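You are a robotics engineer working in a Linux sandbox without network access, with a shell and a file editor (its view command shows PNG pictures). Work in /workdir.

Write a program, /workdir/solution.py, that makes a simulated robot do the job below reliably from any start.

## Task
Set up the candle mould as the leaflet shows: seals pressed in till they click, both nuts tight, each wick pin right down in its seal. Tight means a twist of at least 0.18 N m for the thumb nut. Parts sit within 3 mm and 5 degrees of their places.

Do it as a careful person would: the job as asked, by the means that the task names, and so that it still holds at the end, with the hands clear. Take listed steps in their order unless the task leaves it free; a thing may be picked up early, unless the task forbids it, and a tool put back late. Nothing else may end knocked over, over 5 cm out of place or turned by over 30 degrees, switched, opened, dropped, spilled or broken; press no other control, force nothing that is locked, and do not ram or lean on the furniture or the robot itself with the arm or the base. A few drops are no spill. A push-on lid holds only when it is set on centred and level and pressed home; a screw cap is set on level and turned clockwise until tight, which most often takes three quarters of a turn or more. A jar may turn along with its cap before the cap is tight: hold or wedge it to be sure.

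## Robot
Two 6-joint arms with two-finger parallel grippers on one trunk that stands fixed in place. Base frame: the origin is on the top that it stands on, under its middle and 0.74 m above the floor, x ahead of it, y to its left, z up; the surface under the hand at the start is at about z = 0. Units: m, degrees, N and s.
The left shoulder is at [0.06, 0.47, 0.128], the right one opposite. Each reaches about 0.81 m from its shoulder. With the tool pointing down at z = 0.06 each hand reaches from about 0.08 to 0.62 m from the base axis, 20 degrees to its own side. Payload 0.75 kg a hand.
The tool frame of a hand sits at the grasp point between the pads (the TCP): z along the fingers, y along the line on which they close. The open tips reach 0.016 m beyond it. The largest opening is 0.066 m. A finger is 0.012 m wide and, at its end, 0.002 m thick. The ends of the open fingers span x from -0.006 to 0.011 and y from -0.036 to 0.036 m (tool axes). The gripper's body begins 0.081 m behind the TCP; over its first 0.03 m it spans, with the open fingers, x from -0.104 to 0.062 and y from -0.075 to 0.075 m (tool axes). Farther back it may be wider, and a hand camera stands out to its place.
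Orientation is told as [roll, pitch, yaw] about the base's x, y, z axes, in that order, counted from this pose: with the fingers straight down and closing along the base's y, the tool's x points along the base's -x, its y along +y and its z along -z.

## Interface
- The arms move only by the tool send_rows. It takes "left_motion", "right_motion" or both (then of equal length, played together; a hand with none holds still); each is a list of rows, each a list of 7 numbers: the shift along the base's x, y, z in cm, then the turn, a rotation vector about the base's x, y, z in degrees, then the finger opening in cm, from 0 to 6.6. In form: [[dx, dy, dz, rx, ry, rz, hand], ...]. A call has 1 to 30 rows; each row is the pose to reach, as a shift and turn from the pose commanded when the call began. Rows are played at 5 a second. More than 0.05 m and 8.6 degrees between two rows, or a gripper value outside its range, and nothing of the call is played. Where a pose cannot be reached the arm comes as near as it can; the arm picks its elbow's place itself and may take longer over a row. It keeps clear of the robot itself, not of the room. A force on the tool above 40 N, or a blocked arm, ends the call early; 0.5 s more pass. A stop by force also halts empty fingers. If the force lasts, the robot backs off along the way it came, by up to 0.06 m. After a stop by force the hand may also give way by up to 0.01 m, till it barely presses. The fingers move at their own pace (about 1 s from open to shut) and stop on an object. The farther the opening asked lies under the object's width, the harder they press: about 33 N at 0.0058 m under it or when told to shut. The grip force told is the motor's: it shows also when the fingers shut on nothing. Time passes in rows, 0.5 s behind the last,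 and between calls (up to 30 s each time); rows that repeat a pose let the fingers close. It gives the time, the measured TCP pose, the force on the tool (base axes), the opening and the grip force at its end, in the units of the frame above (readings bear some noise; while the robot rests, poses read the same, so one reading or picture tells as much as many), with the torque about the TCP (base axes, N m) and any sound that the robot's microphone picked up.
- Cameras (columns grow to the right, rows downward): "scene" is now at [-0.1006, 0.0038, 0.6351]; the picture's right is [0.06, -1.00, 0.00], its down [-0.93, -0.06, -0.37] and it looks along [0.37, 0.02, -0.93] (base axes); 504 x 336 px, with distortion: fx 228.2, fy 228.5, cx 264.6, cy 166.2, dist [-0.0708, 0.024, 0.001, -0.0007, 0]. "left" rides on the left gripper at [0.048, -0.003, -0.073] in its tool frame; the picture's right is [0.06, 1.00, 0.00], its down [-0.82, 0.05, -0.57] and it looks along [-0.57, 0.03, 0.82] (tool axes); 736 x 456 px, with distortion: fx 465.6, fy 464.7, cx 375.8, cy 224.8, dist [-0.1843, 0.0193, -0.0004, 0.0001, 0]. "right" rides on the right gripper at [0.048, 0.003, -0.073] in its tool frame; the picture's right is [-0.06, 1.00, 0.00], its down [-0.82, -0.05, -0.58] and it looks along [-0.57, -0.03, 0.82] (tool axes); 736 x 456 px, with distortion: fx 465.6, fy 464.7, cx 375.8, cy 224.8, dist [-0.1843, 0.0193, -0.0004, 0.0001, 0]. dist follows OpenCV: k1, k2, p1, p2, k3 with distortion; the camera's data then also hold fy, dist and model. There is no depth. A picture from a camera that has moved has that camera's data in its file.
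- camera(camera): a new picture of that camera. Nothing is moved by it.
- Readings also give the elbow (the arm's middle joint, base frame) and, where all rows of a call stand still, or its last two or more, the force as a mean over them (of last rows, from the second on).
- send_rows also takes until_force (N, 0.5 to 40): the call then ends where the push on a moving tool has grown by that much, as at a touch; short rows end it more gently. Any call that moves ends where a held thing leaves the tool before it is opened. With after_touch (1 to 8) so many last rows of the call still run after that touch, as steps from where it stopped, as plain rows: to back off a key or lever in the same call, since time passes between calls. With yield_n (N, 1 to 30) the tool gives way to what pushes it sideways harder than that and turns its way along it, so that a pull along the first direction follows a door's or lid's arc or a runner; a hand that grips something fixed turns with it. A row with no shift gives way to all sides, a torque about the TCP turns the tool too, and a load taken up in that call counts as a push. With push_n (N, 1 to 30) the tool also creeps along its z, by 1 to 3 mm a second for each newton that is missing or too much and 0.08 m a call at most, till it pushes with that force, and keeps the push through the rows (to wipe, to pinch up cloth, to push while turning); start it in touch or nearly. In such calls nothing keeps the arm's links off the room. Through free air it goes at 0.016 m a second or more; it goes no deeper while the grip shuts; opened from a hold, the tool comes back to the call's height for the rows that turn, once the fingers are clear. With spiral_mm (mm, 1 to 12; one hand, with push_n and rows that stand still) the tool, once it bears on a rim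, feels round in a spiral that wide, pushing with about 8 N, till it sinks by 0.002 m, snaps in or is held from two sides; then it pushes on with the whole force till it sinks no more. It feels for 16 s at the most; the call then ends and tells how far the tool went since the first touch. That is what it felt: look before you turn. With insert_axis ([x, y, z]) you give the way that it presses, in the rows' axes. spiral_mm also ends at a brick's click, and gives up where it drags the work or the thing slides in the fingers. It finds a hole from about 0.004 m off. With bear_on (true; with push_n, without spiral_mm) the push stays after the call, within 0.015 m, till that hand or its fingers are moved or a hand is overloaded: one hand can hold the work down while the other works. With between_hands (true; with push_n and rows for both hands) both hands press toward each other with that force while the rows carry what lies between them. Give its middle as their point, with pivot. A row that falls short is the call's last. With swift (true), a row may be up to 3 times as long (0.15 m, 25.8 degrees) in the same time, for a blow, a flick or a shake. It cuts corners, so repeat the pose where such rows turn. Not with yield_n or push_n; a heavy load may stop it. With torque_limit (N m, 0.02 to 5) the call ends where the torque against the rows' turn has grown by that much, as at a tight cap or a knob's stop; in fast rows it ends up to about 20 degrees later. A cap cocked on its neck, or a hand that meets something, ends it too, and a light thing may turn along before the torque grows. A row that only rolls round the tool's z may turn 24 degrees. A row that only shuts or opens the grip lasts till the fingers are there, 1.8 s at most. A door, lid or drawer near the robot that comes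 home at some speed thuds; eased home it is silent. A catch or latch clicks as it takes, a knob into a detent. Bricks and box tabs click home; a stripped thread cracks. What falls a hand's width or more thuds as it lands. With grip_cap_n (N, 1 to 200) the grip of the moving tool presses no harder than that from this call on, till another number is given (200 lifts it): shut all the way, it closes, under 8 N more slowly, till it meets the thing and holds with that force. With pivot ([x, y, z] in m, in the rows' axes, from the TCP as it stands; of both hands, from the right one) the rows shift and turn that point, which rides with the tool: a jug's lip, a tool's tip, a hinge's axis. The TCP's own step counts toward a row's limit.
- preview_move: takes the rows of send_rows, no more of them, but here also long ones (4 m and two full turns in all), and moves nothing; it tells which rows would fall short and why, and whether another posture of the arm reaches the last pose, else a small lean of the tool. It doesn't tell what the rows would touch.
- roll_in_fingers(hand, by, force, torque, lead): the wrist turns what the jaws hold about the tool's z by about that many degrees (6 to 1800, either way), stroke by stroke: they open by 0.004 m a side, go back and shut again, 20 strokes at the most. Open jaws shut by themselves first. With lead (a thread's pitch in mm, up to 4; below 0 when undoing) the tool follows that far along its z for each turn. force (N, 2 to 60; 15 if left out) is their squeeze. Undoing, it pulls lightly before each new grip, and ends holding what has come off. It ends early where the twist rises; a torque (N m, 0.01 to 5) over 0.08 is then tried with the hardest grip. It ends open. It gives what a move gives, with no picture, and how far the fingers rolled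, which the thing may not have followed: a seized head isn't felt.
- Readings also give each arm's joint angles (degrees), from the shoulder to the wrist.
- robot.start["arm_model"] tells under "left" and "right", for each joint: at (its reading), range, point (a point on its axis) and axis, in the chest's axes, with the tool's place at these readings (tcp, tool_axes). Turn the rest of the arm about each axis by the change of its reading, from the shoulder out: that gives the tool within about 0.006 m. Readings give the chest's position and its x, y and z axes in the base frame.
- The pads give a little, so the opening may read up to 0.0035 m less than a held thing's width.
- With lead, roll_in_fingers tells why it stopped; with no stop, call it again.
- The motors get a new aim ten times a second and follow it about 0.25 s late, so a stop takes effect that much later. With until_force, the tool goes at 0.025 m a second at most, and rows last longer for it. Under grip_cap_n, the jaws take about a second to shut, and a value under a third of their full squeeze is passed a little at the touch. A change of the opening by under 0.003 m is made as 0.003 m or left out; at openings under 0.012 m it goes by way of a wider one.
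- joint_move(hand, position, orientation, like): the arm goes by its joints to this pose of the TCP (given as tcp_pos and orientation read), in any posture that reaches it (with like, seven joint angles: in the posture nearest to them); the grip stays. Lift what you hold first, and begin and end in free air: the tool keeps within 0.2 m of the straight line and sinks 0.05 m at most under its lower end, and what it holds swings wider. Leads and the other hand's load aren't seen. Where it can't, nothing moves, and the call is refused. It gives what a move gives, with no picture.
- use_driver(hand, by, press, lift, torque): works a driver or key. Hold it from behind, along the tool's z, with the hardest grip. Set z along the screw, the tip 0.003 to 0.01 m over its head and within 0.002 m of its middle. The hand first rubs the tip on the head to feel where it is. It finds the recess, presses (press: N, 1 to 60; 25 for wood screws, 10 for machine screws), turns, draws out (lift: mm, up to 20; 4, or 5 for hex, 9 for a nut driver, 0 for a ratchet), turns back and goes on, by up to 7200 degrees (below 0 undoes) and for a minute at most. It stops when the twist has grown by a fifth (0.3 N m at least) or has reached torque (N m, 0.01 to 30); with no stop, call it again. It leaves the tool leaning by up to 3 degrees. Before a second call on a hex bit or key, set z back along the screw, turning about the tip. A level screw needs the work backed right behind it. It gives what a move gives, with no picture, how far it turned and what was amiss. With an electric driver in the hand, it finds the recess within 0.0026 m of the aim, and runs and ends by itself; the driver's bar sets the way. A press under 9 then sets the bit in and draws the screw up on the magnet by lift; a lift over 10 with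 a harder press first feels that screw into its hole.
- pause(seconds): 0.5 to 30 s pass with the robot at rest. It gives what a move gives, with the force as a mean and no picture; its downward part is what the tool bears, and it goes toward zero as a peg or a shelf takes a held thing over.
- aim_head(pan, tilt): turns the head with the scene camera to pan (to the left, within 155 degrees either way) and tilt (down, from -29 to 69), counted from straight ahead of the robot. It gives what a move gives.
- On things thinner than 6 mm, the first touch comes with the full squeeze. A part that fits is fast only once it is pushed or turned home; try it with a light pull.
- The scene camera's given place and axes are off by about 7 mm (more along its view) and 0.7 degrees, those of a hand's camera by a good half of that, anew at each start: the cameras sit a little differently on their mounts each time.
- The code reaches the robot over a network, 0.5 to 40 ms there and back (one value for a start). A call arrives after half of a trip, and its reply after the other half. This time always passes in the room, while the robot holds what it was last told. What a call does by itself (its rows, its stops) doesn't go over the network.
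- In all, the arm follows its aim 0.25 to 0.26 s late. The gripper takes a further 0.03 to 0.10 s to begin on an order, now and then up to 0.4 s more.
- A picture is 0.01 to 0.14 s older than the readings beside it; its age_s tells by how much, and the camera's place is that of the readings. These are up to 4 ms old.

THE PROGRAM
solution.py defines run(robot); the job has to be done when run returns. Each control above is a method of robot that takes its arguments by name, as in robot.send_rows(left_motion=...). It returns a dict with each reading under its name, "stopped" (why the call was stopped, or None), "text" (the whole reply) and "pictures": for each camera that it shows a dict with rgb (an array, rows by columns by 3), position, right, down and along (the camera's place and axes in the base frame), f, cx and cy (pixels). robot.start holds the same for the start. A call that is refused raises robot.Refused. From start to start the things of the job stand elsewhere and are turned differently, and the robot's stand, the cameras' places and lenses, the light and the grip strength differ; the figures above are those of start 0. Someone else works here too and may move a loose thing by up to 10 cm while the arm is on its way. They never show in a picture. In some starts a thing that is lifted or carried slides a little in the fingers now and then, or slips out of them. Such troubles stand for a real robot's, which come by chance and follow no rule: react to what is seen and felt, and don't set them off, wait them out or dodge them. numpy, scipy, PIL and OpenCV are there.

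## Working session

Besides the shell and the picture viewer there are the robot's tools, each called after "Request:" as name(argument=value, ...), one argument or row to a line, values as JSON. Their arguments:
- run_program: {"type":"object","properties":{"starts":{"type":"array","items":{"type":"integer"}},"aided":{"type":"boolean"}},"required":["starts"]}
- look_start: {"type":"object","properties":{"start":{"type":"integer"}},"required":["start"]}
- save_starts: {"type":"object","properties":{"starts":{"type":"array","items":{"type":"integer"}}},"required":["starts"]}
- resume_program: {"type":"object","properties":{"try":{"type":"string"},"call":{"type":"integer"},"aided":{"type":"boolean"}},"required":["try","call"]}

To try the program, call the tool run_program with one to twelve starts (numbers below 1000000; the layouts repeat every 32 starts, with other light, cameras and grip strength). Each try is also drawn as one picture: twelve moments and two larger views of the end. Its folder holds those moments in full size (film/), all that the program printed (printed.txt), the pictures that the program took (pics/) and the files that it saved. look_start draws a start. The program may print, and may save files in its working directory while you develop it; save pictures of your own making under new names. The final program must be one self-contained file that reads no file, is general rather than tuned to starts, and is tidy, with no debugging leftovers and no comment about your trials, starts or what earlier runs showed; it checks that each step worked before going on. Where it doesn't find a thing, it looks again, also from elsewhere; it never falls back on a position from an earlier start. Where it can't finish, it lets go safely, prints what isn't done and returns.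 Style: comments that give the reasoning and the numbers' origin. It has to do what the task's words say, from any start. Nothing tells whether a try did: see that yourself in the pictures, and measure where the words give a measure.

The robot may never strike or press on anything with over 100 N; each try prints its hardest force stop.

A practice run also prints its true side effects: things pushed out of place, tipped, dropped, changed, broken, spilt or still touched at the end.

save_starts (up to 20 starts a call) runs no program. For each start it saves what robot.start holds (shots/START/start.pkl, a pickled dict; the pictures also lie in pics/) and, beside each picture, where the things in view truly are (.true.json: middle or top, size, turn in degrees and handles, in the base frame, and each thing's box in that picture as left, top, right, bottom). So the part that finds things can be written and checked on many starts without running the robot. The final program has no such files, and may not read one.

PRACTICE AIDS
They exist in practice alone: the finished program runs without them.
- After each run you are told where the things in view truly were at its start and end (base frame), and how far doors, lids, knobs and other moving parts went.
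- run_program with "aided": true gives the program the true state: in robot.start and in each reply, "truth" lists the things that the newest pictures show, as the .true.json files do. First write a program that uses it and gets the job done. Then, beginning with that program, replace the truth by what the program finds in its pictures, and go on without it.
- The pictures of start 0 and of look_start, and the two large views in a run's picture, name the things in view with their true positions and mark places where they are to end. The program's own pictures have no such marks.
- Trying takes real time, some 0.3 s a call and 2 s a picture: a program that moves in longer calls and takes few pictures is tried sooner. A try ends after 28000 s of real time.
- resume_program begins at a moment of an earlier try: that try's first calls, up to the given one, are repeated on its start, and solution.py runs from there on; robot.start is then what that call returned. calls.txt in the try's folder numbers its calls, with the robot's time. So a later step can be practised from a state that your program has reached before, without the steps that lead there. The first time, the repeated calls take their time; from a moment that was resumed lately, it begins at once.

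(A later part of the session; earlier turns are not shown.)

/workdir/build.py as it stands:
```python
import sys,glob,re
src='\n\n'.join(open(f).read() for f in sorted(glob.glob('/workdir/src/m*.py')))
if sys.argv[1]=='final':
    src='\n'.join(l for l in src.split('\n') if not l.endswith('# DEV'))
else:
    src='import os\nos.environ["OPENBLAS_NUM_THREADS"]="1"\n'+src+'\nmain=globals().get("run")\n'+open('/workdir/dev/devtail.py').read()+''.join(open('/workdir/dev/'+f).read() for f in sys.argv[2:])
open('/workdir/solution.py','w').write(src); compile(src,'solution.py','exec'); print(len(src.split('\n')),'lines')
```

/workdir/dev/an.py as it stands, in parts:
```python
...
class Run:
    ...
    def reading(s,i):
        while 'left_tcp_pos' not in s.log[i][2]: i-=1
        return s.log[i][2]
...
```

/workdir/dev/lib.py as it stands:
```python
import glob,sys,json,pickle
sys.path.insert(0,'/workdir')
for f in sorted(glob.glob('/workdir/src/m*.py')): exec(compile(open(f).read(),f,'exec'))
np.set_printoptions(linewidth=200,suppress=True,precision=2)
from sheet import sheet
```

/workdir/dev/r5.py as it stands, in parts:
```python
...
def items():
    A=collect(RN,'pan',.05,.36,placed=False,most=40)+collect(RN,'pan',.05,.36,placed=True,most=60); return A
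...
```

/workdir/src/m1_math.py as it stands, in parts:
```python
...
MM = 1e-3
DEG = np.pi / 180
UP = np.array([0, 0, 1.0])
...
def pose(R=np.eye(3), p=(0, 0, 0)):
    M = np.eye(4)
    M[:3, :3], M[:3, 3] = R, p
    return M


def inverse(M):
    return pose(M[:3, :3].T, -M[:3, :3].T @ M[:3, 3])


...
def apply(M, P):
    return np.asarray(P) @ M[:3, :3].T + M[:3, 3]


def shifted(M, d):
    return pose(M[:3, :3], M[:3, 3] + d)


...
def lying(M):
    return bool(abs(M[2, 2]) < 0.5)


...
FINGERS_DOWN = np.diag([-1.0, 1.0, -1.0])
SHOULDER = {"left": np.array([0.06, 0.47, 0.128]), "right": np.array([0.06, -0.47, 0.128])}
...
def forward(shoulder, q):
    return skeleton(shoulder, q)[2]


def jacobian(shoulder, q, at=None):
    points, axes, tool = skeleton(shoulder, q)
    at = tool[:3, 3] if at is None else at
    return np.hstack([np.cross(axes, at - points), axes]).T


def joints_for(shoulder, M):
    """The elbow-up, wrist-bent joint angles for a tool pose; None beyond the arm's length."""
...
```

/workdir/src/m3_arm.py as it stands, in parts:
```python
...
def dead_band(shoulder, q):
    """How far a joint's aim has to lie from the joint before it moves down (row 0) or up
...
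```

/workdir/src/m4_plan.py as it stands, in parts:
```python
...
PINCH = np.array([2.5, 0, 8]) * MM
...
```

View /workdir/v/a.png

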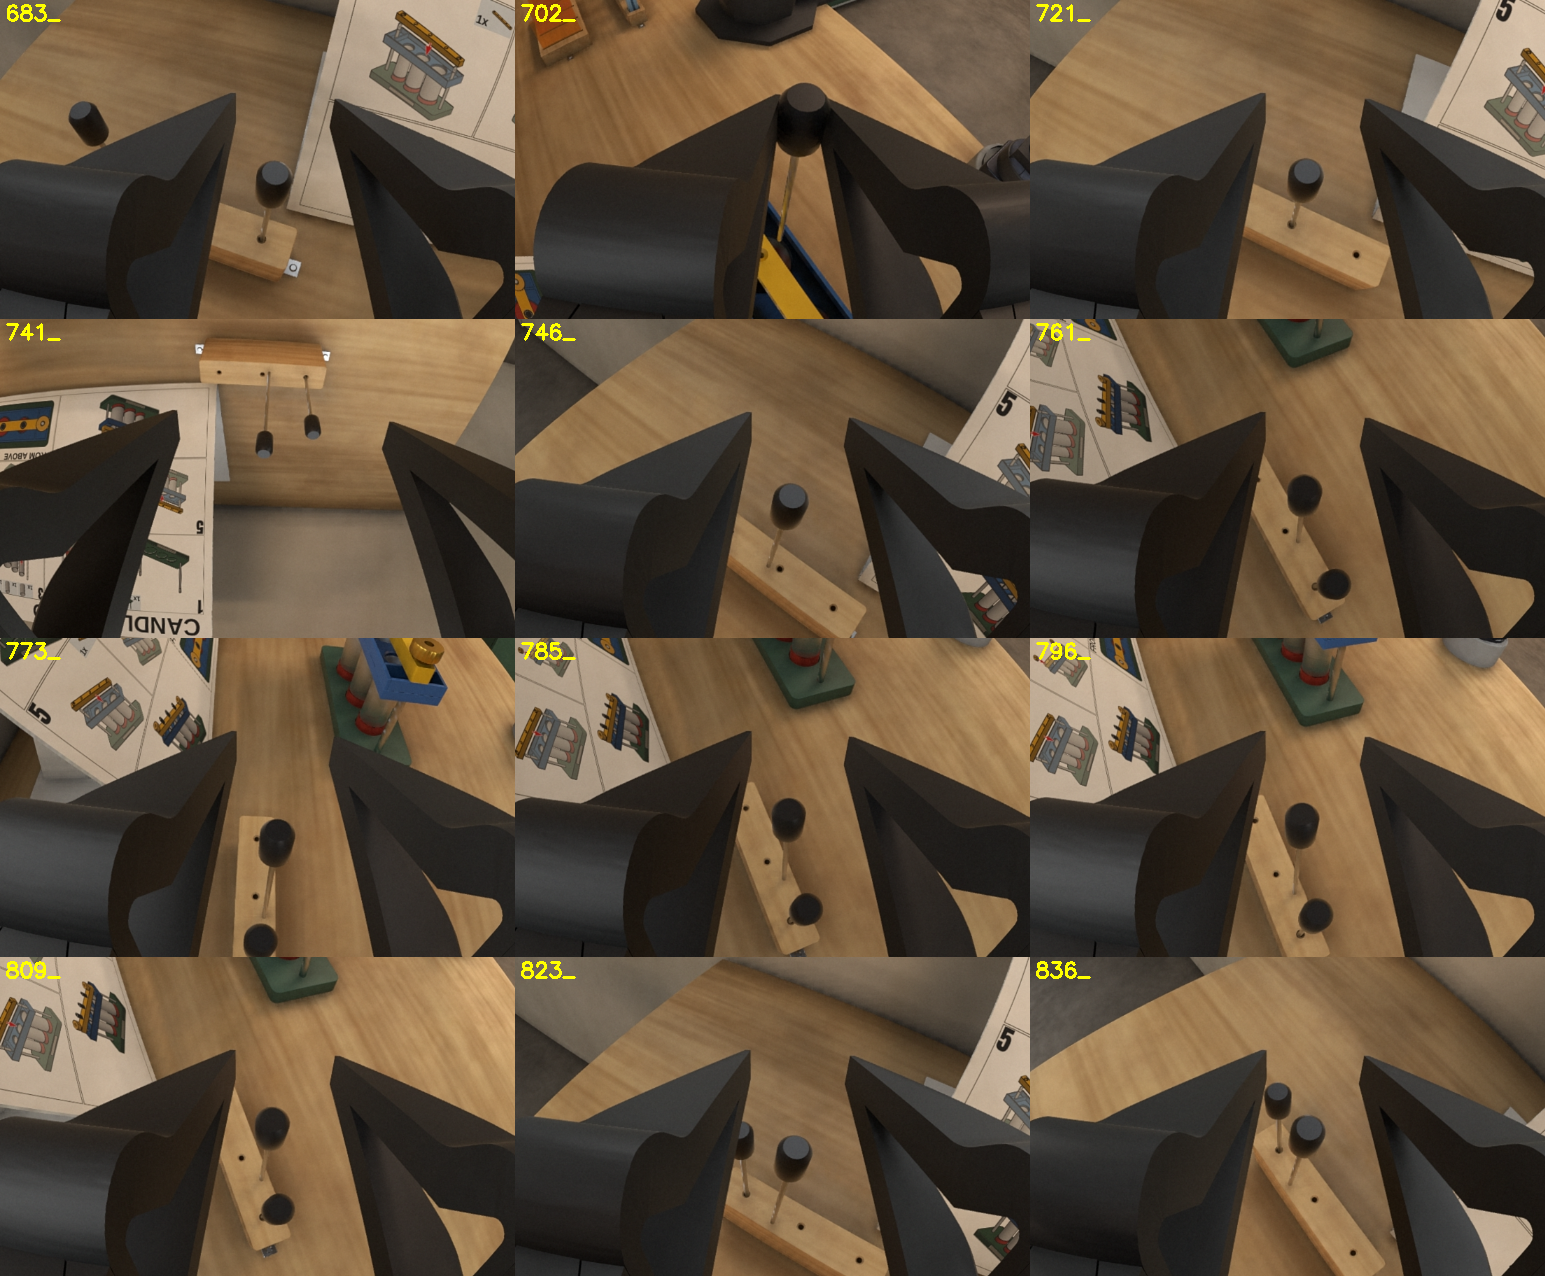

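```bash
cd /workdir; cat > dev/fin.py <<'E'
import cv2,numpy as np,glob,json,sys
def load(run):
    d='/workdir/runs/'+run; calls=[l.split() for l in open(d+'/calls.txt')]
    F=sorted([f for f in glob.glob(d+'/pics/*.png') if not f.split('/')[-1].startswith('000')],key=lambda f:int(f.split('/')[-1].split('_')[0]))
    cams=[int(c[0]) for c in calls if c[3]=='camera']
    return calls,dict(zip(cams,F)),len(cams),len(F)
def show(run,lo,hi):
    calls,P,a,b=load(run); print(a,b); t=0
    for c in calls:
        if lo<=int(c[0])<=hi: print('%s:%s%.1f%s'%(c[0],{'send_rows':''}.get(c[3],c[3][:5]+' '),float(c[1])-t,'['+P[int(c[0])].split('/')[-1][:-4]+']\n' if int(c[0]) in P else ''),end=' ')
        t=float(c[1])
    print()
def sheet(run,lo,hi,n=12,s=.7):
    calls,P,_,_=load(run); ims=[]
    for i,f in P.items():
        if lo<=i<=hi and len(ims)<n:
            im=cv2.resize(cv2.imread(f),(int(736*s),int(456*s))); cv2.putText(im,str(i),(5,20),0,.7,(0,255,255),2); ims.append(im)
    while len(ims)%3: ims.append(ims[0]*0)
    cv2.imwrite('/workdir/v/a.png',np.vstack([np.hstack(ims[i:i+3]) for i in range(0,len(ims),3)]))
E
cd dev; python3 -c "
from fin import *
show('048_start148',635,710); show('048_start153',330,560)
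sheet('048_start153',365,560,15,.6)
import pickle
E=[]
for f in glob.glob('/workdir/shots/*/start.pkl'):
    s=pickle.load(open(f,'rb')); E+=[(min(s['left_joint angles'][3],s['right_joint angles'][3]),f.split('/')[-2])]
print(len(E),sorted(E)[:10])
"
```

```text
104 104
635:2.3 636:1.8 637:1.7 638:1.8 639:1.3 640:1.4 641:1.3 642:1.4 643:1.3 644:1.3 645:1.4 646:1.3 647:1.2 648:6.2 649:4.5 650:1.5 651:camer 0.1[702_left]
 652:2.0 653:1.8 654:1.5 655:2.6 656:2.3 657:2.4 658:3.5 659:0.8 660:1.1 661:2.0 662:4.3 663:3.3 664:camer 0.0[715_right]
 665:3.9 666:previ 0.0 667:previ 0.1 668:5.0 669:1.6 670:camer 0.0[721_left]
 671:1.1 672:2.3 673:1.8 674:1.7 675:1.7 676:1.4 677:1.3 678:1.4 679:1.3 680:1.4 681:1.4 682:1.3 683:1.3 684:1.1 685:pause 2.1 686:4.8 687:1.9 688:joint 0.8 689:camer 0.0[741_left]
 690:previ 0.7 691:previ 0.0 692:4.7 693:1.5 694:camer 0.0[746_left]
 695:1.1 696:2.4 697:1.7 698:1.4 699:1.3 700:0.9 701:0.8 702:1.1 703:2.0 704:previ 0.3 705:previ 0.1 706:5.5 707:4.6 708:0.7 709:camer 0.0[761_left]
 710:1.1 
82 82
330:previ 5.1 331:1.6 332:camer 0.0[372_right]
 333:1.1 334:2.4 335:1.7 336:1.8 337:1.7 338:1.7 339:1.4 340:1.3 341:0.9 342:0.8 343:1.1 344:1.8 345:previ 6.7 346:1.3 347:camer 0.0[387_right]
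 348:1.1 349:2.3 350:1.4 351:1.3 352:1.0 353:0.7 354:1.1 355:1.8 356:previ 3.9 357:1.4 358:camer 0.0[399_right]
 359:1.1 360:2.3 361:1.3 362:1.4 363:0.9 364:0.8 365:1.1 366:1.7 367:previ 6.1 368:1.6 369:camer 0.0[410_right]
 370:1.1 371:2.3 372:1.7 373:1.4 374:1.3 375:1.0 376:0.7 377:1.1 378:1.8 379:previ 5.5 380:2.6 381:camer 0.0[423_right]
 382:1.2 383:2.3 384:1.7 385:1.4 386:1.3 387:1.4 388:1.3 389:1.4 390:1.3 391:1.3 392:1.0 393:2.7 394:camer 0.0[436_right]
 395:1.3 396:2.2 397:1.9 398:1.5 399:0.8 400:1.1 401:2.3 402:2.1 403:1.7 404:1.8 405:1.7 406:1.1 407:2.4 408:2.1 409:0.9 410:1.2 411:2.3 412:2.2 413:1.7 414:1.7 415:1.8 416:1.1 417:2.3 418:2.2 419:0.9 420:1.2 421:2.3 422:2.2 423:1.8 424:1.7 425:1.8 426:1.1 427:2.3 428:2.1 429:1.0 430:1.1 431:2.3 432:2.3 433:1.7 434:1.8 435:1.7 436:1.7 437:1.2 438:2.3 439:2.2 440:0.9 441:1.1 442:1.7 443:2.4 444:2.1 445:1.8 446:1.1 447:2.4 448:2.1 449:0.9 450:1.2 451:2.3 452:2.1 453:1.8 454:1.1 455:1.9 456:1.8 457:0.9 458:1.1 459:1.8 460:6.4 461:previ 0.1 462:previ 0.0 463:4.6 464:camer 0.0[509_left]
 465:1.4 466:2.3 467:1.8 468:1.7 469:1.7 470:1.4 471:2.3 472:1.9 473:camer 0.0[519_left]
 474:2.6 475:1.8 476:1.7 477:1.8 478:2.3 479:0.7 480:2.2 481:2.0 482:previ 0.2 483:previ 0.1 484:2.5 485:camer 0.0[531_left]
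 486:1.1 487:2.3 488:1.8 489:1.7 490:1.7 491:1.4 492:2.3 493:2.9 494:camer 0.0[540_left]
 495:1.6 496:1.8 497:1.7 498:1.7 499:2.2 500:2.3 501:1.6 502:0.7 503:1.9 504:2.2 505:2.1 506:1.7 507:1.8 508:1.7 509:1.8 510:1.1 511:2.3 512:2.2 513:0.9 514:1.1 515:2.4 516:2.1 517:1.7 518:1.8 519:1.7 520:1.4 521:2.3 522:2.1 523:1.0 524:1.1 525:2.4 526:2.1 527:1.1 528:2.4 529:2.1 530:0.9 531:2.0 532:2.3 533:2.2 534:1.1 535:2.3 536:2.2 537:0.9 538:1.1 539:2.4 540:2.1 541:1.8 542:1.1 543:2.3 544:2.2 545:0.9 546:1.1 547:2.4 548:2.1 549:1.1 550:2.0 551:1.7 552:1.0 553:1.1 554:1.7 555:3.5 556:camer 0.0[604_left]
 557:2.6 558:camer 0.1[606_left]
 559:2.5 560:camer 0.0[608_left]
 
33 [(11.6, '155'), (17.6, '21'), (19.9, '27'), (23.2, '6'), (24.8, '12'), (31.2, '11'), (34.1, '29'), (38.8, '28'), (39.3, '10'), (39.3, '2')]
```

View /workdir/v/a.png

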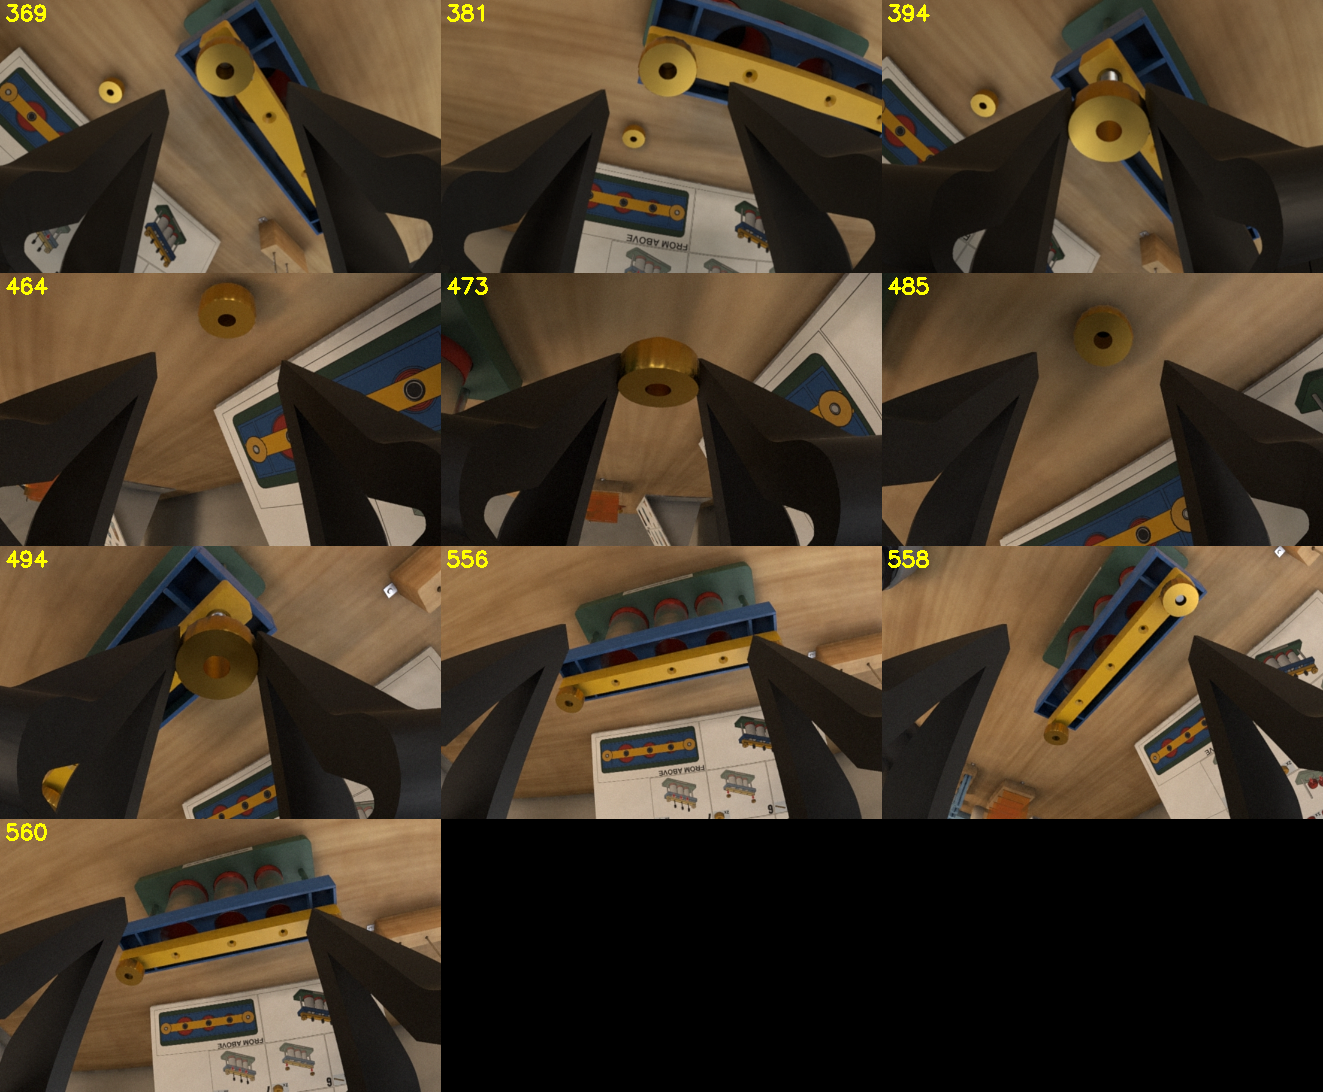

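```bash
cd /workdir; python3 build.py dev >/dev/null; cd dev; cat > q20.py <<'E'
from an import *
rows=[]
for d in sorted(glob.glob('/workdir/runs/044_*')):
    r=Run(d.split('/')[-1]); cal=[n for n in r.notes if n[1]=='calibration'][-1]
    for n in r.notes:
        if n[1]=='grip' and n[2]=='pin':
            i=n[0]; hand='left' if 'left_motion' in r.log[i][1] else 'right'; off,sh,_=cal[3][hand=='right']
            def tool(k):
                rd=r.reading(k); R=Rotation.from_euler('xyz',rd[hand+'_orientation'],degrees=True).as_matrix()@FINGERS_DOWN
                return forward(sh,joints_for(pose(p=SHOULDER[hand]),pose(R,rd[hand+'_tcp_pos']))+off)
            at,T0=n[5],n[6]
            if lying(at): continue
            g=inverse(at)@T0; y=T0[:3,1]; x=np.cross(y,UP)
            s='%s %d pinch %s |'%(d[-3:],i,np.round([(apply(T0,PINCH)-at[:3,3])@v/MM for v in (x,y)],1))
            for k in range(i+1,i+7):
                P=tool(k)@inverse(g); up=P[2,3]-at[2,3]
                if up>.05 or up<-.002: break
                lip=apply(P,(0,0,max(.04-up,0)))-at[:3,3]; head=apply(P,(0,0,.123))-at[:3,3]
                s+=' %2.0f:h(%.1f %.1f)l(%.1f %.1f)F%.0f'%(up/MM,head@x/MM,head@y/MM,lip@x/MM,lip@y/MM,r.reading(k)[hand+'_force'][2])
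            print(s)
E
python3 q20.py
```

```text
136 598 pinch [ 0.1 -0.6] |  9:h(-0.4 -1.5)l(-0.4 -0.8)F-8 17:h(-0.0 -1.3)l(0.2 -0.5)F-8 26:h(-0.3 -1.2)l(-0.2 -0.4)F-7 34:h(-0.0 -1.2)l(0.5 -0.3)F-7 44:h(0.3 -0.9)l(1.2 0.2)F-7
136 635 pinch [ 0.6 -0.3] |  9:h(-0.7 1.7)l(-0.8 0.9)F-7 18:h(-0.6 2.0)l(-0.8 1.1)F-7 26:h(-0.4 1.7)l(-0.7 0.6)F-8 36:h(-0.5 1.9)l(-0.3 0.9)F-5 45:h(-0.2 1.4)l(0.1 0.1)F-7
136 666 pinch [0.1 1. ] |  9:h(-0.0 0.6)l(0.2 0.4)F-8 19:h(-0.2 0.4)l(0.0 0.5)F-6 29:h(-0.2 0.5)l(0.0 0.0)F-5 38:h(0.3 0.1)l(0.2 -0.0)F-7 49:h(0.3 0.1)l(0.7 -0.7)F-6
137 592 pinch [-0.5  0.2] |  9:h(0.6 -0.6)l(0.7 -0.5)F-7 18:h(0.9 -1.2)l(1.2 -1.1)F-6 26:h(0.5 -0.8)l(0.8 -1.0)F-7 35:h(0.1 -0.6)l(0.3 -0.9)F-7 43:h(0.2 0.0)l(1.2 -0.4)F-6
137 624 pinch [1.  0.3] | 11:h(-0.2 -0.5)l(-0.1 -0.5)F-6 21:h(-0.4 -0.9)l(-0.5 -0.7)F-7 33:h(-0.3 -0.8)l(-0.0 -0.9)F-7 44:h(-0.2 -1.6)l(0.4 -2.0)F-6
137 653 pinch [ 0.3 -0.1] | 10:h(-0.3 -0.2)l(-0.3 -0.1)F-6 20:h(-0.1 -0.9)l(-0.2 -0.4)F-6 30:h(-0.7 -0.2)l(-0.7 -0.4)F-7 39:h(-0.4 -0.8)l(-0.6 -0.3)F-6 50:h(-0.5 -0.8)l(-0.5 -0.6)F-6
138 591 pinch [-0.3  1.5] |  8:h(0.0 0.9)l(-0.0 -0.2)F-8 16:h(0.5 0.5)l(0.5 -0.3)F-8 23:h(0.5 0.9)l(0.7 -0.2)F-7 31:h(0.4 1.1)l(0.6 -0.3)F-7 39:h(0.1 1.3)l(0.2 -0.3)F-7 47:h(0.3 1.1)l(0.4 -0.8)F-7
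138 625 pinch [0.2 0.6] |  9:h(0.2 1.4)l(0.0 0.5)F-8 17:h(-0.1 1.4)l(-0.2 0.2)F-8 26:h(0.0 1.2)l(-0.1 -0.0)F-7 34:h(0.1 1.1)l(-0.1 -0.1)F-6 41:h(-0.1 1.1)l(-0.4 -0.2)F-7 49:h(-0.1 1.1)l(-0.5 -0.2)F-7
138 658 pinch [0.7 0.9] | 10:h(-0.5 0.2)l(-0.8 -0.4)F-7 19:h(-0.8 0.2)l(-0.8 -0.4)F-7 29:h(-0.7 -0.3)l(-0.9 -0.8)F-7 38:h(-1.0 -0.1)l(-1.0 -1.1)F-6 48:h(-1.1 0.1)l(-1.4 -1.0)F-6
139 572 pinch [0.3 0.9] |  9:h(0.0 -0.8)l(0.1 -0.3)F-7 17:h(-0.0 -0.5)l(-0.1 0.1)F-7 26:h(0.3 -0.6)l(0.4 0.1)F-7 34:h(-0.0 -0.4)l(0.2 0.5)F-7 42:h(-0.0 -0.2)l(0.3 0.6)F-6
139 609 pinch [-0.4  0.3] |  9:h(0.3 -0.7)l(0.7 -0.2)F-7 18:h(-0.1 -1.2)l(0.5 -0.6)F-5 27:h(-0.0 -0.7)l(0.5 -0.3)F-7 35:h(-0.1 -0.5)l(0.6 -0.0)F-7 44:h(0.2 -0.4)l(1.0 -0.0)F-7
139 641 pinch [-0.2  1.3] |  8:h(-0.2 2.0)l(-0.3 0.9)F-6 15:h(-0.4 2.0)l(-0.5 1.0)F-8 24:h(-0.1 2.0)l(-0.1 0.9)F-7 32:h(0.1 1.7)l(0.1 0.6)F-7 40:h(0.1 2.1)l(0.1 0.8)F-6 48:h(0.4 1.5)l(0.5 -0.2)F-6
140 564 pinch [-0.2 -1.2] |  8:h(-0.2 -0.9)l(0.2 -0.3)F-7 17:h(-0.1 -1.3)l(0.3 -0.9)F-8 26:h(-0.6 -1.0)l(-0.3 -0.5)F-8 34:h(0.0 -1.1)l(0.3 -0.4)F-7 44:h(-0.4 -0.7)l(-0.1 0.4)F-7
140 609 pinch [-0.2  1.3] |  8:h(-0.3 0.8)l(0.0 0.4)F-7 15:h(-0.4 0.6)l(0.1 0.1)F-8 22:h(-0.1 0.7)l(0.5 0.1)F-8 28:h(-0.3 0.8)l(0.6 -0.0)F-8 34:h(-0.3 0.9)l(0.7 0.2)F-7 42:h(-0.2 0.8)l(0.8 -0.1)F-7
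140 644 pinch [0.3 1.1] |  8:h(0.1 1.8)l(0.4 0.8)F-6 16:h(-0.3 1.7)l(0.1 0.6)F-7 25:h(-0.0 1.9)l(0.4 0.5)F-6 33:h(-0.2 1.9)l(0.3 0.4)F-8 43:h(-0.2 1.6)l(0.4 -0.2)F-6
141 610 pinch [ 0.5 -0.2] |  8:h(-0.5 -0.5)l(-0.5 -0.1)F-7 16:h(-0.4 -1.2)l(-0.3 -0.6)F-7 24:h(-0.4 -1.1)l(-0.2 -0.3)F-8 32:h(-0.6 -1.0)l(-0.3 -0.5)F-8 40:h(-0.7 -0.4)l(-0.6 0.1)F-8 48:h(-0.0 -0.5)l(0.4 0.1)F-8
141 659 pinch [ 0.6 -0.8] |  8:h(-0.1 -0.1)l(0.1 0.5)F-7 17:h(-0.1 0.3)l(0.1 1.3)F-7 25:h(0.3 0.2)l(0.5 1.5)F-8 33:h(-0.1 -0.2)l(0.3 1.2)F-7 41:h(-0.2 0.3)l(0.3 1.8)F-8 49:h(0.0 -0.5)l(0.1 -0.2)F-8
141 693 pinch [-0.1  1. ] |  7:h(-0.2 1.4)l(-0.2 0.5)F-7 15:h(-0.3 1.6)l(-0.3 0.7)F-7 23:h(-0.1 1.5)l(-0.1 0.4)F-7 30:h(0.3 1.8)l(0.3 0.6)F-7 38:h(0.4 1.6)l(0.4 0.4)F-7 46:h(0.3 2.0)l(0.3 0.8)F-7
142 568 pinch [-0.1  1.5] | 10:h(0.1 0.3)l(0.2 -0.5)F-7 18:h(0.2 -0.1)l(0.2 -0.7)F-7 26:h(0.3 0.2)l(0.1 -0.6)F-8 34:h(0.5 0.3)l(0.5 -0.8)F-7 43:h(0.6 0.9)l(0.4 -0.1)F-7
142 600 pinch [ 0.1 -0.8] |  9:h(0.4 -2.4)l(0.7 -1.1)F-8 18:h(0.4 -2.4)l(0.6 -1.1)F-8 26:h(-0.1 -2.1)l(0.1 -1.0)F-8 34:h(-0.3 -2.0)l(0.3 -0.9)F-8 43:h(-0.6 -2.1)l(-0.1 -0.5)F-6
142 632 pinch [ 0.2 -0.8] | 10:h(0.3 0.2)l(0.1 0.6)F-7 19:h(-0.1 0.0)l(-0.2 0.5)F-7 29:h(-0.1 1.1)l(0.1 1.2)F-7 38:h(-0.4 0.7)l(-0.0 0.9)F-8 47:h(-0.3 0.9)l(0.1 1.2)F-7
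143 580 pinch [-0.   1.3] |  8:h(-0.4 2.3)l(-0.3 1.0)F-7 17:h(-0.5 1.8)l(-0.2 0.4)F-8 25:h(-0.3 2.0)l(0.2 0.2)F-8 33:h(-0.2 2.3)l(0.2 0.3)F-6 41:h(-0.5 3.1)l(-0.1 0.8)F-7 49:h(-0.3 2.6)l(0.1 0.4)F-7
143 614 pinch [-0.2  0.4] |  8:h(-0.2 1.9)l(-0.7 1.8)F-7 17:h(-0.6 1.9)l(-1.2 1.9)F-7 25:h(-0.3 1.8)l(-0.9 1.9)F-7 33:h(-0.3 1.8)l(-0.8 1.9)F-8 43:h(-0.1 1.7)l(-0.9 1.4)F-6
143 650 pinch [0.4 0.2] |  9:h(-0.3 0.2)l(-0.0 0.9)F-8 19:h(-0.6 1.8)l(0.1 1.3)F-7 28:h(-0.4 0.3)l(0.4 0.9)F-7 39:h(-0.0 1.0)l(0.4 0.9)F-5
144 606 pinch [ 0.6 -0.4] |  9:h(-0.2 -1.1)l(-0.5 -0.8)F-6 18:h(-0.0 -0.8)l(-0.2 -0.6)F-8 27:h(-0.4 -0.3)l(-0.6 -0.5)F-8 35:h(-0.3 -1.0)l(-0.8 -0.7)F-9 45:h(-0.8 -1.7)l(-1.4 -1.5)F-8
144 648 pinch [-0.5 -1.2] | 11:h(0.4 -1.5)l(0.9 -0.8)F-8 22:h(0.3 -1.3)l(0.7 -0.5)F-8 34:h(0.2 -2.1)l(0.6 -1.0)F-8 44:h(0.2 -2.3)l(0.5 -1.1)F-8
156 592 pinch [0.3 0.3] | 10:h(0.2 1.1)l(0.2 0.6)F-8 19:h(-0.2 2.3)l(0.1 1.5)F-6 28:h(0.1 2.0)l(0.5 1.2)F-8 37:h(-0.4 2.7)l(-0.1 2.1)F-8 46:h(-0.6 3.7)l(-0.2 2.9)F-7
156 627 pinch [ 0.4 -0.1] |  8:h(0.1 1.7)l(-0.1 1.0)F-8 16:h(-0.2 2.8)l(-0.4 1.8)F-7 25:h(-0.1 3.8)l(-0.3 2.4)F-8 33:h(-0.2 2.6)l(-0.3 1.7)F-8 41:h(-0.6 3.1)l(-0.8 1.9)F-7 50:h(-0.4 2.8)l(-0.5 1.6)F-7
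156 659 pinch [-0.3  1.3] |  9:h(0.4 2.8)l(0.1 1.2)F-7 18:h(-0.0 2.5)l(-0.2 0.6)F-7 27:h(0.1 3.0)l(-0.1 0.9)F-7 35:h(-0.1 3.9)l(0.1 1.1)F-6 44:h(0.0 3.2)l(0.3 0.7)F-6
157 576 pinch [-0.7 -0.8] |  9:h(-0.2 -0.3)l(0.1 0.2)F-7 20:h(0.5 -1.7)l(1.0 -1.0)F-7 31:h(1.0 -2.0)l(1.4 -1.0)F-7 40:h(0.7 -1.2)l(0.9 -0.4)F-7 50:h(0.5 -2.9)l(0.7 -1.8)F-7
157 609 pinch [-0.8 -0.7] | 10:h(0.9 -0.7)l(0.8 -0.7)F-8 20:h(0.2 -0.5)l(0.1 -0.7)F-7 31:h(-0.2 -0.9)l(-0.3 -0.8)F-8 41:h(-0.1 -0.2)l(-0.1 -0.4)F-7
157 641 pinch [-0.6  0.5] |  8:h(0.5 0.3)l(0.3 -0.0)F-7 17:h(1.0 0.7)l(1.1 0.1)F-8 25:h(0.8 0.6)l(0.9 -0.2)F-7 34:h(1.1 0.3)l(1.3 -0.0)F-7 42:h(0.9 0.7)l(1.2 -0.6)F-7
```

```bash
cd /workdir/dev; cat > q21.py <<'E'
from an import *
np.set_printoptions(precision=2,suppress=True,linewidth=200)
for d in ['044_start156','044_start143','044_start142','044_start157','044_start139']:
    r=Run(d); cal=[n for n in r.notes if n[1]=='calibration'][-1]
    for n in [n for n in r.notes if n[1]=='grip' and n[2]=='pin'][:3]:
            i=n[0]; hand='left' if 'left_motion' in r.log[i][1] else 'right'; off,sh,_=cal[3][hand=='right']
            def qq(k):
                rd=r.reading(k); R=Rotation.from_euler('xyz',rd[hand+'_orientation'],degrees=True).as_matrix()@FINGERS_DOWN
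                return joints_for(pose(p=SHOULDER[hand]),pose(R,rd[hand+'_tcp_pos']))+off
            at,T0=n[5],n[6]; q0=qq(i); print(d[-3:],i,(q0/DEG).round(0),'band',(dead_band(sh,q0)/DEG).round(2).tolist())
            pin=np.r_[at[:2,3],0]
            for k in range(i-1,i+5):
                q=qq(k); prev=forward(sh,qq(k-1)); M=forward(sh,q)
                want=shifted(T0,np.r_[(pin-apply(T0,PINCH))[:2],prev[2,3]+.01*(k>i)-T0[2,3]]); qw=joints_for(sh,want)
                J=jacobian(sh,q,apply(M,PINCH)); y=T0[:3,1]
                print('    asked',(qw-qq(k-1))/DEG,'made',(q-qq(k-1))/DEG,' y err by joint',(y@J[:3])*(q-qw)/MM,'sum %.1f'%((apply(M,PINCH)-pin)@y/MM))
E
python3 q21.py | head -90
```

```text
156 592 [ -2.  29.  92. -57.  95. -53.] band [[-0.14, -1.71, -0.7, -0.41, -0.07, -0.1], [0.14, -0.19, -0.04, -0.21, 0.25, 0.1]]
    asked [ 0.06  0.11 -0.04 -0.23 -0.01 -0.06] made [ 0.06  4.08  2.73  0.5  -3.37  6.06]  y err by joint [ 0.   -0.11 10.46  1.57 -9.8   0.27] sum 0.5
    asked [-0.   -0.17  0.23 -0.04 -0.27 -0.34] made [ 0.02 -0.01  0.2  -0.02 -0.33 -0.21]  y err by joint [-0.01 -0.   -0.11  0.05 -0.18  0.01] sum 0.3
    asked [-0.02 -0.99 -0.47 -0.13  0.77 -1.25] made [-0.01 -0.81 -0.69  0.04  1.02 -1.07]  y err by joint [-0.   -0.03 -0.8   0.35  0.73  0.01] sum 0.8
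    asked [-0.01 -1.04 -0.38 -0.3   0.53 -1.4 ] made [-0.01 -1.18 -0.13 -0.02  0.5  -1.01]  y err by joint [-0.    0.04  0.89  0.56 -0.09  0.02] sum 2.0
    asked [-0.01 -0.66 -0.88 -0.42  0.8  -1.62] made [ 0.03 -0.7  -0.77 -0.12  0.83 -1.27]  y err by joint [-0.01  0.02  0.39  0.59  0.09  0.02] sum 1.7
    asked [-0.03 -0.71 -0.79 -0.47  0.73 -1.56] made [-0.01 -0.83 -0.45 -0.22  0.75 -1.19]  y err by joint [-0.    0.07  1.14  0.47  0.08  0.02] sum 2.5
156 627 [ -9.  31.  85. -54.  94. -58.] band [[-0.14, -1.78, -0.74, -0.41, -0.09, -0.1], [0.14, -0.21, -0.05, -0.21, 0.23, 0.1]]
    asked [ 0.   -0.   -0.06 -0.02 -0.19 -0.76] made [-0.03  0.03 -0.22 -0.16 -0.33 -0.79]  y err by joint [ 0.01 -0.   -0.58 -0.28 -0.42 -0.  ] sum -0.3
    asked [ 0.03 -0.07  0.12  0.14  0.18 -0.04] made [ 0.03  0.07 -0.28  0.13  0.33 -0.25]  y err by joint [-0.   -0.01 -1.5  -0.03  0.47 -0.01] sum -0.1
    asked [ 0.   -1.02 -0.33 -0.08  0.79 -1.1 ] made [ 0.04 -0.67 -0.46 -0.08  0.83 -0.84]  y err by joint [-0.01 -0.06 -0.47  0.    0.11  0.01] sum 0.7
    asked [-0.04 -0.97 -0.47 -0.09  0.68 -1.25] made [ 0.01 -0.83 -0.26 -0.08  0.63 -0.78]  y err by joint [-0.01 -0.04  0.76  0.02 -0.16  0.02] sum 1.7
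    asked [-0.05 -0.73 -0.87 -0.11  0.78 -1.5 ] made [ 0.04 -0.77 -0.51 -0.06  0.82 -0.81]  y err by joint [-0.02  0.02  1.25  0.09  0.13  0.03] sum 2.7
    asked [-0.09 -0.58 -1.13 -0.18  0.76 -1.81] made [-0.01 -0.55 -0.76 -0.25  0.52 -1.54]  y err by joint [-0.02 -0.02  1.22 -0.11 -0.78  0.01] sum 1.6
156 659 [-16.  34.  77. -50.  94. -63.] band [[-0.14, -1.87, -0.77, -0.4, -0.1, -0.1], [0.14, -0.23, -0.06, -0.2, 0.22, 0.1]]
    asked [ 0.03 -0.32  0.49  0.07 -0.2  -0.39] made [-0.02  2.28  4.59  0.58 -4.31  5.65]  y err by joint [  0.01  -0.27  14.43   0.82 -13.32   0.26] sum 1.6
    asked [ 0.05 -0.08  0.09  0.06 -0.12 -0.84] made [ 0.01  0.09  0.27  0.06 -0.38 -0.59]  y err by joint [ 0.   -0.01  0.67  0.01 -0.83  0.01] sum 1.4
    asked [ 0.04 -0.68 -0.83 -0.07  0.99 -1.14] made [ 0.12 -0.7  -0.51 -0.16  1.02 -0.46]  y err by joint [-0.01  0.    1.1  -0.14  0.09  0.03] sum 2.7
    asked [-0.08 -0.56 -1.14 -0.01  0.86 -1.77] made [-0.07 -0.64 -0.77 -0.08  0.7  -1.07]  y err by joint [-0.    0.03  1.24 -0.11 -0.52  0.03] sum 2.4
    asked [-0.01 -0.46 -1.26 -0.05  1.06 -1.81] made [ 0.02 -0.53 -0.84 -0.06  0.96 -0.99]  y err by joint [-0.    0.04  1.33 -0.02 -0.33  0.04] sum 2.9
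    asked [-0.03 -0.41 -1.33 -0.12  0.98 -1.91] made [-0.02 -0.73 -0.42  0.03  0.55 -0.6 ]  y err by joint [-0.    0.21  2.86  0.21 -1.43  0.06] sum 3.8
143 580 [ -2.  28.  89. -54.  94. -57.] band [[-0.14, -1.72, -0.72, -0.4, -0.08, -0.1], [0.14, -0.19, -0.05, -0.2, 0.24, 0.1]]
    asked [-0.16  0.29 -0.37 -0.04  0.36 -0.1 ] made [-0.14  0.01 -0.39 -0.09  0.48 -0.  ]  y err by joint [-0.    0.02 -0.06 -0.1   0.37  0.  ] sum 1.4
    asked [-0.02  0.08 -0.13  0.03  0.08 -0.38] made [-0.01  0.04 -0.08  0.04  0.07 -0.36]  y err by joint [-0.    0.    0.21  0.01 -0.03  0.  ] sum 1.4
    asked [-0.01 -0.81 -0.74 -0.09  0.91 -1.26] made [ 0.   -1.01 -0.1  -0.05  0.51 -0.58]  y err by joint [-0.    0.04  2.39  0.08 -1.22  0.03] sum 2.6
    asked [-0.01 -0.47 -1.25 -0.13  1.15 -1.72] made [-0.04 -0.64 -0.74 -0.05  0.71 -1.2 ]  y err by joint [ 0.01  0.06  1.87  0.14 -1.37  0.02] sum 2.1
    asked [ 0.04 -0.48 -1.18 -0.18  1.21 -1.59] made [-0.01 -0.62 -0.76  0.02  0.86 -0.89]  y err by joint [ 0.01  0.07  1.5   0.36 -1.12  0.03] sum 2.3
    asked [ 0.04 -0.46 -1.14 -0.32  1.14 -1.78] made [ 0.02 -0.63 -0.61 -0.13  0.73 -1.02]  y err by joint [ 0.    0.1   1.82  0.33 -1.29  0.03] sum 2.5
143 614 [ -9.  31.  83. -54.  94. -59.] band [[-0.14, -1.8, -0.74, -0.41, -0.09, -0.1], [0.14, -0.21, -0.05, -0.21, 0.23, 0.1]]
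    asked [ 0.01 -0.25  0.17  0.27 -0.33 -0.81] made [-0.02  0.09  0.62  0.4  -0.85 -0.27]  y err by joint [ 0.    0.    1.65  0.25 -1.62  0.02] sum 0.4
    asked [ 0.03  0.08 -0.08 -0.08  0.06  0.1 ] made [ 0.02  0.05  0.04 -0.08 -0.    0.17]  y err by joint [ 0.   -0.    0.47  0.   -0.18  0.  ] sum 0.4
    asked [ 0.01 -0.73 -0.81 -0.1   0.91 -1.25] made [ 0.02 -0.5  -0.64 -0.03  1.35 -0.55]  y err by joint [-0.   -0.03  0.59  0.12  1.37  0.03] sum 2.2
    asked [-0.02 -0.84 -0.8  -0.16  0.29 -1.7 ] made [-0.04 -0.69 -0.56 -0.15  0.69 -1.11]  y err by joint [ 0.   -0.04  0.8   0.02  1.26  0.03] sum 2.2
    asked [ 0.02 -0.76 -0.94 -0.13  0.37 -1.67] made [ 0.03 -0.57 -0.75 -0.13  0.79 -1.17]  y err by joint [-0.   -0.08  0.65 -0.    1.35  0.02] sum 2.1
    asked [-0.01 -0.76 -0.94 -0.13  0.35 -1.58] made [-0.01 -0.61 -0.67 -0.08  0.67 -1.06]  y err by joint [-0.   -0.08  0.9   0.08  1.04  0.02] sum 2.1
143 650 [-15.  35.  73. -50.  96. -63.] band [[-0.14, -1.91, -0.77, -0.4, -0.1, -0.1], [0.14, -0.24, -0.06, -0.2, 0.22, 0.1]]
    asked [ 0.08  0.26 -0.4  -0.26 -0.14  0.81] made [ 0.1  -0.01 -0.55 -0.31  0.08  0.39]  y err by joint [ 0.    0.   -0.51 -0.09  0.72 -0.02] sum 0.2
    asked [-0.02  0.06 -0.11  0.02  0.07  0.06] made [ 0.03  0.06 -0.13  0.04  0.12  0.08]  y err by joint [ 0.01 -0.   -0.07  0.03  0.16  0.  ] sum 0.2
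    asked [-0.05 -0.65 -0.85 -0.15  0.92 -1.2 ] made [-0.05 -0.77 -0.48 -0.03  0.55 -1.65]  y err by joint [ 0.    0.02  1.23  0.19 -1.19 -0.02] sum 0.3
    asked [-0.   -0.4  -1.19 -0.26  1.21 -0.59] made [ 0.02 -1.1  -0.2  -0.03  0.62 -0.24]  y err by joint [ 0.    0.23  3.18  0.35 -1.94  0.02] sum 1.9
    asked [-0.03  0.14 -2.02 -0.41  1.6  -1.6 ] made [-0.08 -0.13 -1.57 -0.08  1.11 -1.98]  y err by joint [-0.01  0.13  1.39  0.48 -1.61 -0.02] sum 0.5
    asked [ 0.05 -0.17 -1.43 -0.51  1.38 -0.74] made [ 0.15 -0.72 -0.78 -0.43  0.95 -0.89]  y err by joint [ 0.02  0.36  1.91  0.11 -1.42 -0.01] sum 1.1
142 568 [  5.  25.  95. -53.  93. -53.] band [[-0.14, -1.64, -0.7, -0.39, -0.08, -0.1], [0.14, -0.17, -0.04, -0.19, 0.24, 0.1]]
    asked [-0.21  0.   -0.06  0.03 -0.07 -0.31] made [-0.23  3.8   3.2   0.56 -4.12  5.76]  y err by joint [  0.    -0.08  12.95   1.12 -11.82   0.26] sum 0.7
    asked [-0.01 -0.15  0.19 -0.04 -0.23 -0.37] made [ 0.02 -0.03  0.56 -0.01 -0.5   0.03]  y err by joint [-0.    0.    1.48  0.07 -0.81  0.02] sum 1.5
    asked [-0.02 -0.79 -0.86 -0.08  0.98 -1.33] made [-0.02 -0.91 -0.69 -0.05  0.8  -1.2 ]  y err by joint [ 0.    0.02  0.64  0.07 -0.51  0.01] sum 1.0
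    asked [ 0.01 -0.74 -0.86 -0.12  1.11 -1.37] made [ 0.02 -0.63 -0.66 -0.16  0.83 -1.19]  y err by joint [-0.   -0.03  0.79 -0.07 -0.84  0.01] sum 0.7
    asked [-0.01 -0.78 -0.84 -0.05  1.07 -1.23] made [ 0.07 -0.73 -0.53 -0.17  0.79 -0.94]  y err by joint [-0.01 -0.02  1.13 -0.24 -0.84  0.01] sum 0.9
    asked [-0.07 -0.72 -1.    0.02  1.09 -1.39] made [ 0.03 -0.7  -0.56 -0.04  0.64 -0.9 ]  y err by joint [-0.02 -0.01  1.6  -0.11 -1.37  0.02] sum 1.1
142 600 [-53.  11. 117.  74.  58.  62.] band [[-0.14, -1.38, -0.73, 0.17, -0.09, -0.1], [0.14, -0.11, -0.05, 0.37, 0.23, 0.1]]
    asked [ 0.1  -0.03  0.15  0.32 -0.15  0.29] made [-0.    4.85  3.56  4.97 -2.41 -9.7 ]  y err by joint [  0.51   0.11 -15.96   6.78   7.24  -0.44] sum -1.3
    asked [ 0.07 -0.11  0.09 -0.   -0.26  0.84] made [ 0.03 -0.02  0.04  0.01 -0.25  0.77]  y err by joint [ 0.18  0.    0.2   0.02 -0.04 -0.  ] sum -0.9
    asked [ 0.04 -1.21 -0.61 -1.06  0.47  2.07] made [ 0.03 -1.18 -0.52 -1.28  0.48  1.74]  y err by joint [ 0.04  0.01 -0.4  -0.3  -0.03 -0.01] sum -2.0
    asked [ 0.01 -1.02 -0.74 -0.72  0.47  2.16] made [-0.02 -1.02 -0.63 -0.86  0.51  1.87]  y err by joint [ 0.18 -0.   -0.47 -0.18 -0.15 -0.01] sum -2.0
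    asked [ 0.04 -0.98 -0.83 -0.82  0.48  2.18] made [ 0.04 -0.75 -0.7  -0.72  0.44  1.77]  y err by joint [-0.01  0.1  -0.6   0.12  0.13 -0.02] sum -1.8
    asked [ 0.   -1.03 -0.8  -0.9   0.51  2.01] made [ 0.08 -0.8  -0.86 -1.14  0.44  1.99]  y err by joint [-0.4   0.13  0.25 -0.27  0.22 -0.  ] sum -1.6
142 632 [ -4.  28.  85. -48.  96. -55.] band [[-0.14, -1.75, -0.74, -0.38, -0.09, -0.1], [0.14, -0.2, -0.05, -0.18, 0.23, 0.1]]
    asked [ 0.04 -0.02  0.02  0.04  0.02  0.23] made [ 0.03  3.13  3.93  0.82 -4.52  5.77]  y err by joint [ -0.01   0.09  14.44   1.58 -13.55   0.24] sum -0.4
    asked [-0.01 -0.14  0.18  0.   -0.2  -0.19] made [-0.02  0.    0.1   0.01 -0.25 -0.14]  y err by joint [-0.    0.01 -0.29  0.01 -0.13  0.  ] sum -0.8
    asked [ 0.01 -0.84 -0.65 -0.12  1.   -1.11] made [ 0.08 -0.75 -0.72 -0.14  1.14 -1.15]  y err by joint [ 0.05 -0.01 -0.26 -0.04  0.43 -0.  ] sum -0.2
    asked [-0.07 -0.8  -0.77 -0.13  0.9  -1.12] made [-0.03 -0.85 -0.53 -0.19  0.65 -1.2 ]  y err by joint [ 0.03  0.01  0.85 -0.11 -0.74 -0.  ] sum -0.4
    asked [-0.04 -0.57 -1.09 -0.1   1.22 -1.02] made [ 0.02 -0.78 -0.69 -0.    1.04 -0.69]  y err by joint [ 0.04  0.08  1.37  0.19 -0.55  0.01] sum 0.7
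    asked [-0.05 -0.38 -1.34 -0.29  1.19 -1.48] made [-0.06 -0.61 -0.96 -0.16  0.92 -1.36]  y err by joint [-0.01  0.13  1.24  0.24 -0.85  0.01] sum 0.3
157 576 [-37.  -6. 135.  82.  35.  71.] band [[-0.14, -1.03, -0.77, 0.08, -0.12, -0.1], [0.14, -0.02, -0.06, 0.28, 0.2, 0.1]]
    asked [ 0.08  0.09 -0.24 -0.48 -0.17  0.39] made [ 0.05 -0.02 -0.33 -0.8  -0.2   0.53]  y err by joint [ 0.16 -0.01  0.31 -0.23  0.09  0.01] sum -0.5
    asked [0.02 0.01 0.02 0.1  0.05 0.13] made [ 0.13  0.06 -0.11  0.04 -0.03  0.28]  y err by joint [-0.67  0.    0.48 -0.04  0.25  0.01] sum -0.8
    asked [-0.11 -1.45 -0.81 -3.22  0.45  3.86] made [ 0.1  -1.3  -0.99 -3.45  0.04  4.4 ]  y err by joint [-1.35  0.03  0.64 -0.12  1.43  0.02] sum -0.3
    asked [-0.22 -1.36 -0.74 -2.71  0.87  3.06] made [ 0.08 -1.57 -0.83 -3.42  0.53  4.  ]  y err by joint [-1.88 -0.06  0.28 -0.3   1.19  0.04] sum -1.7
    asked [-0.3  -1.05 -1.01 -2.4   0.96  2.91] made [ 0.01 -1.44 -0.94 -3.04  0.51  3.83]  y err by joint [-1.99 -0.17 -0.23 -0.18  1.62  0.04] sum -2.0
    asked [-0.32 -0.81 -1.27 -2.4   1.21  2.87] made [-0.02 -0.92 -1.05 -2.38  0.5   3.25]  y err by joint [-1.9  -0.06 -0.69  0.    2.56  0.02] sum -1.2
157 609 [-49.   5. 124.  78.  55.  60.] band [[-0.14, -1.25, -0.72, 0.16, -0.09, -0.1], [0.14, -0.07, -0.05, 0.36, 0.23, 0.1]]
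    asked [-0.01 -0.3   0.37  0.    0.08 -0.08] made [  0.     5.04   3.89   5.59  -1.95 -10.19]  y err by joint [ -0.05   0.33 -16.45   8.26   6.43  -0.44] sum -0.9
    asked [ 0.02 -0.16  0.2   0.19 -0.3  -0.22] made [ 0.16  0.07  0.24  0.45 -0.46 -0.52]  y err by joint [-0.73  0.01 -0.18  0.39  0.51 -0.01] sum -0.7
    asked [-0.14 -1.32 -0.65 -1.41  0.54  2.32] made [-0.2  -1.31 -0.69 -1.42  0.67  2.69]  y err by joint [ 0.31  0.    0.15 -0.01 -0.42  0.02] sum -0.7
    asked [ 0.05 -1.26 -0.77 -1.35  0.37  2.02] made [ 0.08 -1.06 -0.9  -1.28  0.48  2.35]  y err by joint [-0.13  0.07  0.58  0.08 -0.38  0.01] sum -0.6
    asked [-0.03 -1.31 -0.68 -1.31  0.4   1.91] made [ 0.11 -1.28 -0.85 -1.31  0.4   2.38]  y err by joint [-0.75  0.02  0.69 -0.   -0.02  0.02] sum -0.9
    asked [-0.15 -1.19 -0.81 -1.34  0.61  1.98] made [-0.07 -0.96 -1.13 -1.46  0.7   2.53]  y err by joint [-0.42  0.16  1.35 -0.12 -0.34  0.02] sum -0.3
157 641 [  9.  23.  94. -47.  94. -53.] band [[-0.14, -1.62, -0.72, -0.37, -0.08, -0.1], [0.14, -0.17, -0.05, -0.17, 0.24, 0.1]]
    asked [-0.07  0.03  0.01 -0.23 -0.16 -0.71] made [-0.18  0.18  0.19 -0.13 -0.43 -0.82]  y err by joint [-0.05 -0.    0.71  0.22 -0.78 -0.  ] sum 0.7
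    asked [ 0.1   0.05 -0.02 -0.08  0.03  0.37] made [ 0.03  0.    0.05 -0.12 -0.04  0.34]  y err by joint [-0.03  0.    0.26 -0.08 -0.19 -0.  ] sum 0.6
    asked [ 0.08 -0.79 -0.83 -0.07  1.15 -1.15] made [ 0.01 -0.35 -1.05 -0.01  1.29 -0.9 ]  y err by joint [-0.03 -0.07 -0.81  0.12  0.41  0.01] sum 0.3
    asked [ 0.07 -1.08 -0.45 -0.16  0.74 -1.21] made [ 0.04 -0.84 -0.59  0.05  0.77 -0.9 ]  y err by joint [-0.02 -0.07 -0.51  0.42  0.09  0.01] sum 0.6
    asked [ 0.04 -0.88 -0.61 -0.33  0.91 -1.35] made [ 0.01 -0.66 -0.69 -0.2   0.9  -0.95]  y err by joint [-0.02 -0.09 -0.29  0.26 -0.04  0.02] sum 0.6
    asked [ 0.03 -0.83 -0.72 -0.27  0.97 -1.44] made [-0.01 -0.51 -0.95 -0.09  1.   -1.38]  y err by joint [-0.02 -0.17 -0.81  0.36  0.12  0.  ] sum 0.3
139 572 [ -2.  28.  93. -57.  95. -53.] band [[-0.14, -1.69, -0.7, -0.4, -0.07, -0.1], [0.14, -0.19, -0.04, -0.2, 0.25, 0.1]]
    asked [-0.1  -0.05 -0.02  0.11 -0.07 -0.21] made [-0.    3.89  3.25  0.58 -3.96  6.02]  y err by joint [ -0.03   0.1   12.58   1.02 -11.23   0.27] sum -0.4
    asked [-0.09  0.   -0.14  0.23  0.07 -0.23] made [ 0.   -0.03  0.18  0.3  -0.02  0.06]  y err by joint [-0.02 -0.    1.22  0.15 -0.26  0.01] sum 0.9
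    asked [-0.09 -0.8  -0.82 -0.17  0.81 -1.4 ] made [-0.04 -0.73 -0.72 -0.07  0.8  -1.46]  y err by joint [-0.01 -0.01  0.34  0.21 -0.04 -0.  ] sum 0.3
    asked [-0.05 -0.88 -0.65 -0.22  0.76 -1.1 ] made [ 0.02 -0.78 -0.44 -0.15  0.74 -1.08]  y err by joint [-0.02 -0.02  0.75  0.14 -0.04  0.  ] sum 0.6
    asked [-0.07 -0.83 -0.78 -0.2   0.72 -1.13] made [ 0.02 -0.78 -0.53 -0.05  0.6  -1.14]  y err by joint [-0.02 -0.02  0.87  0.29 -0.37 -0.  ] sum 0.5
```

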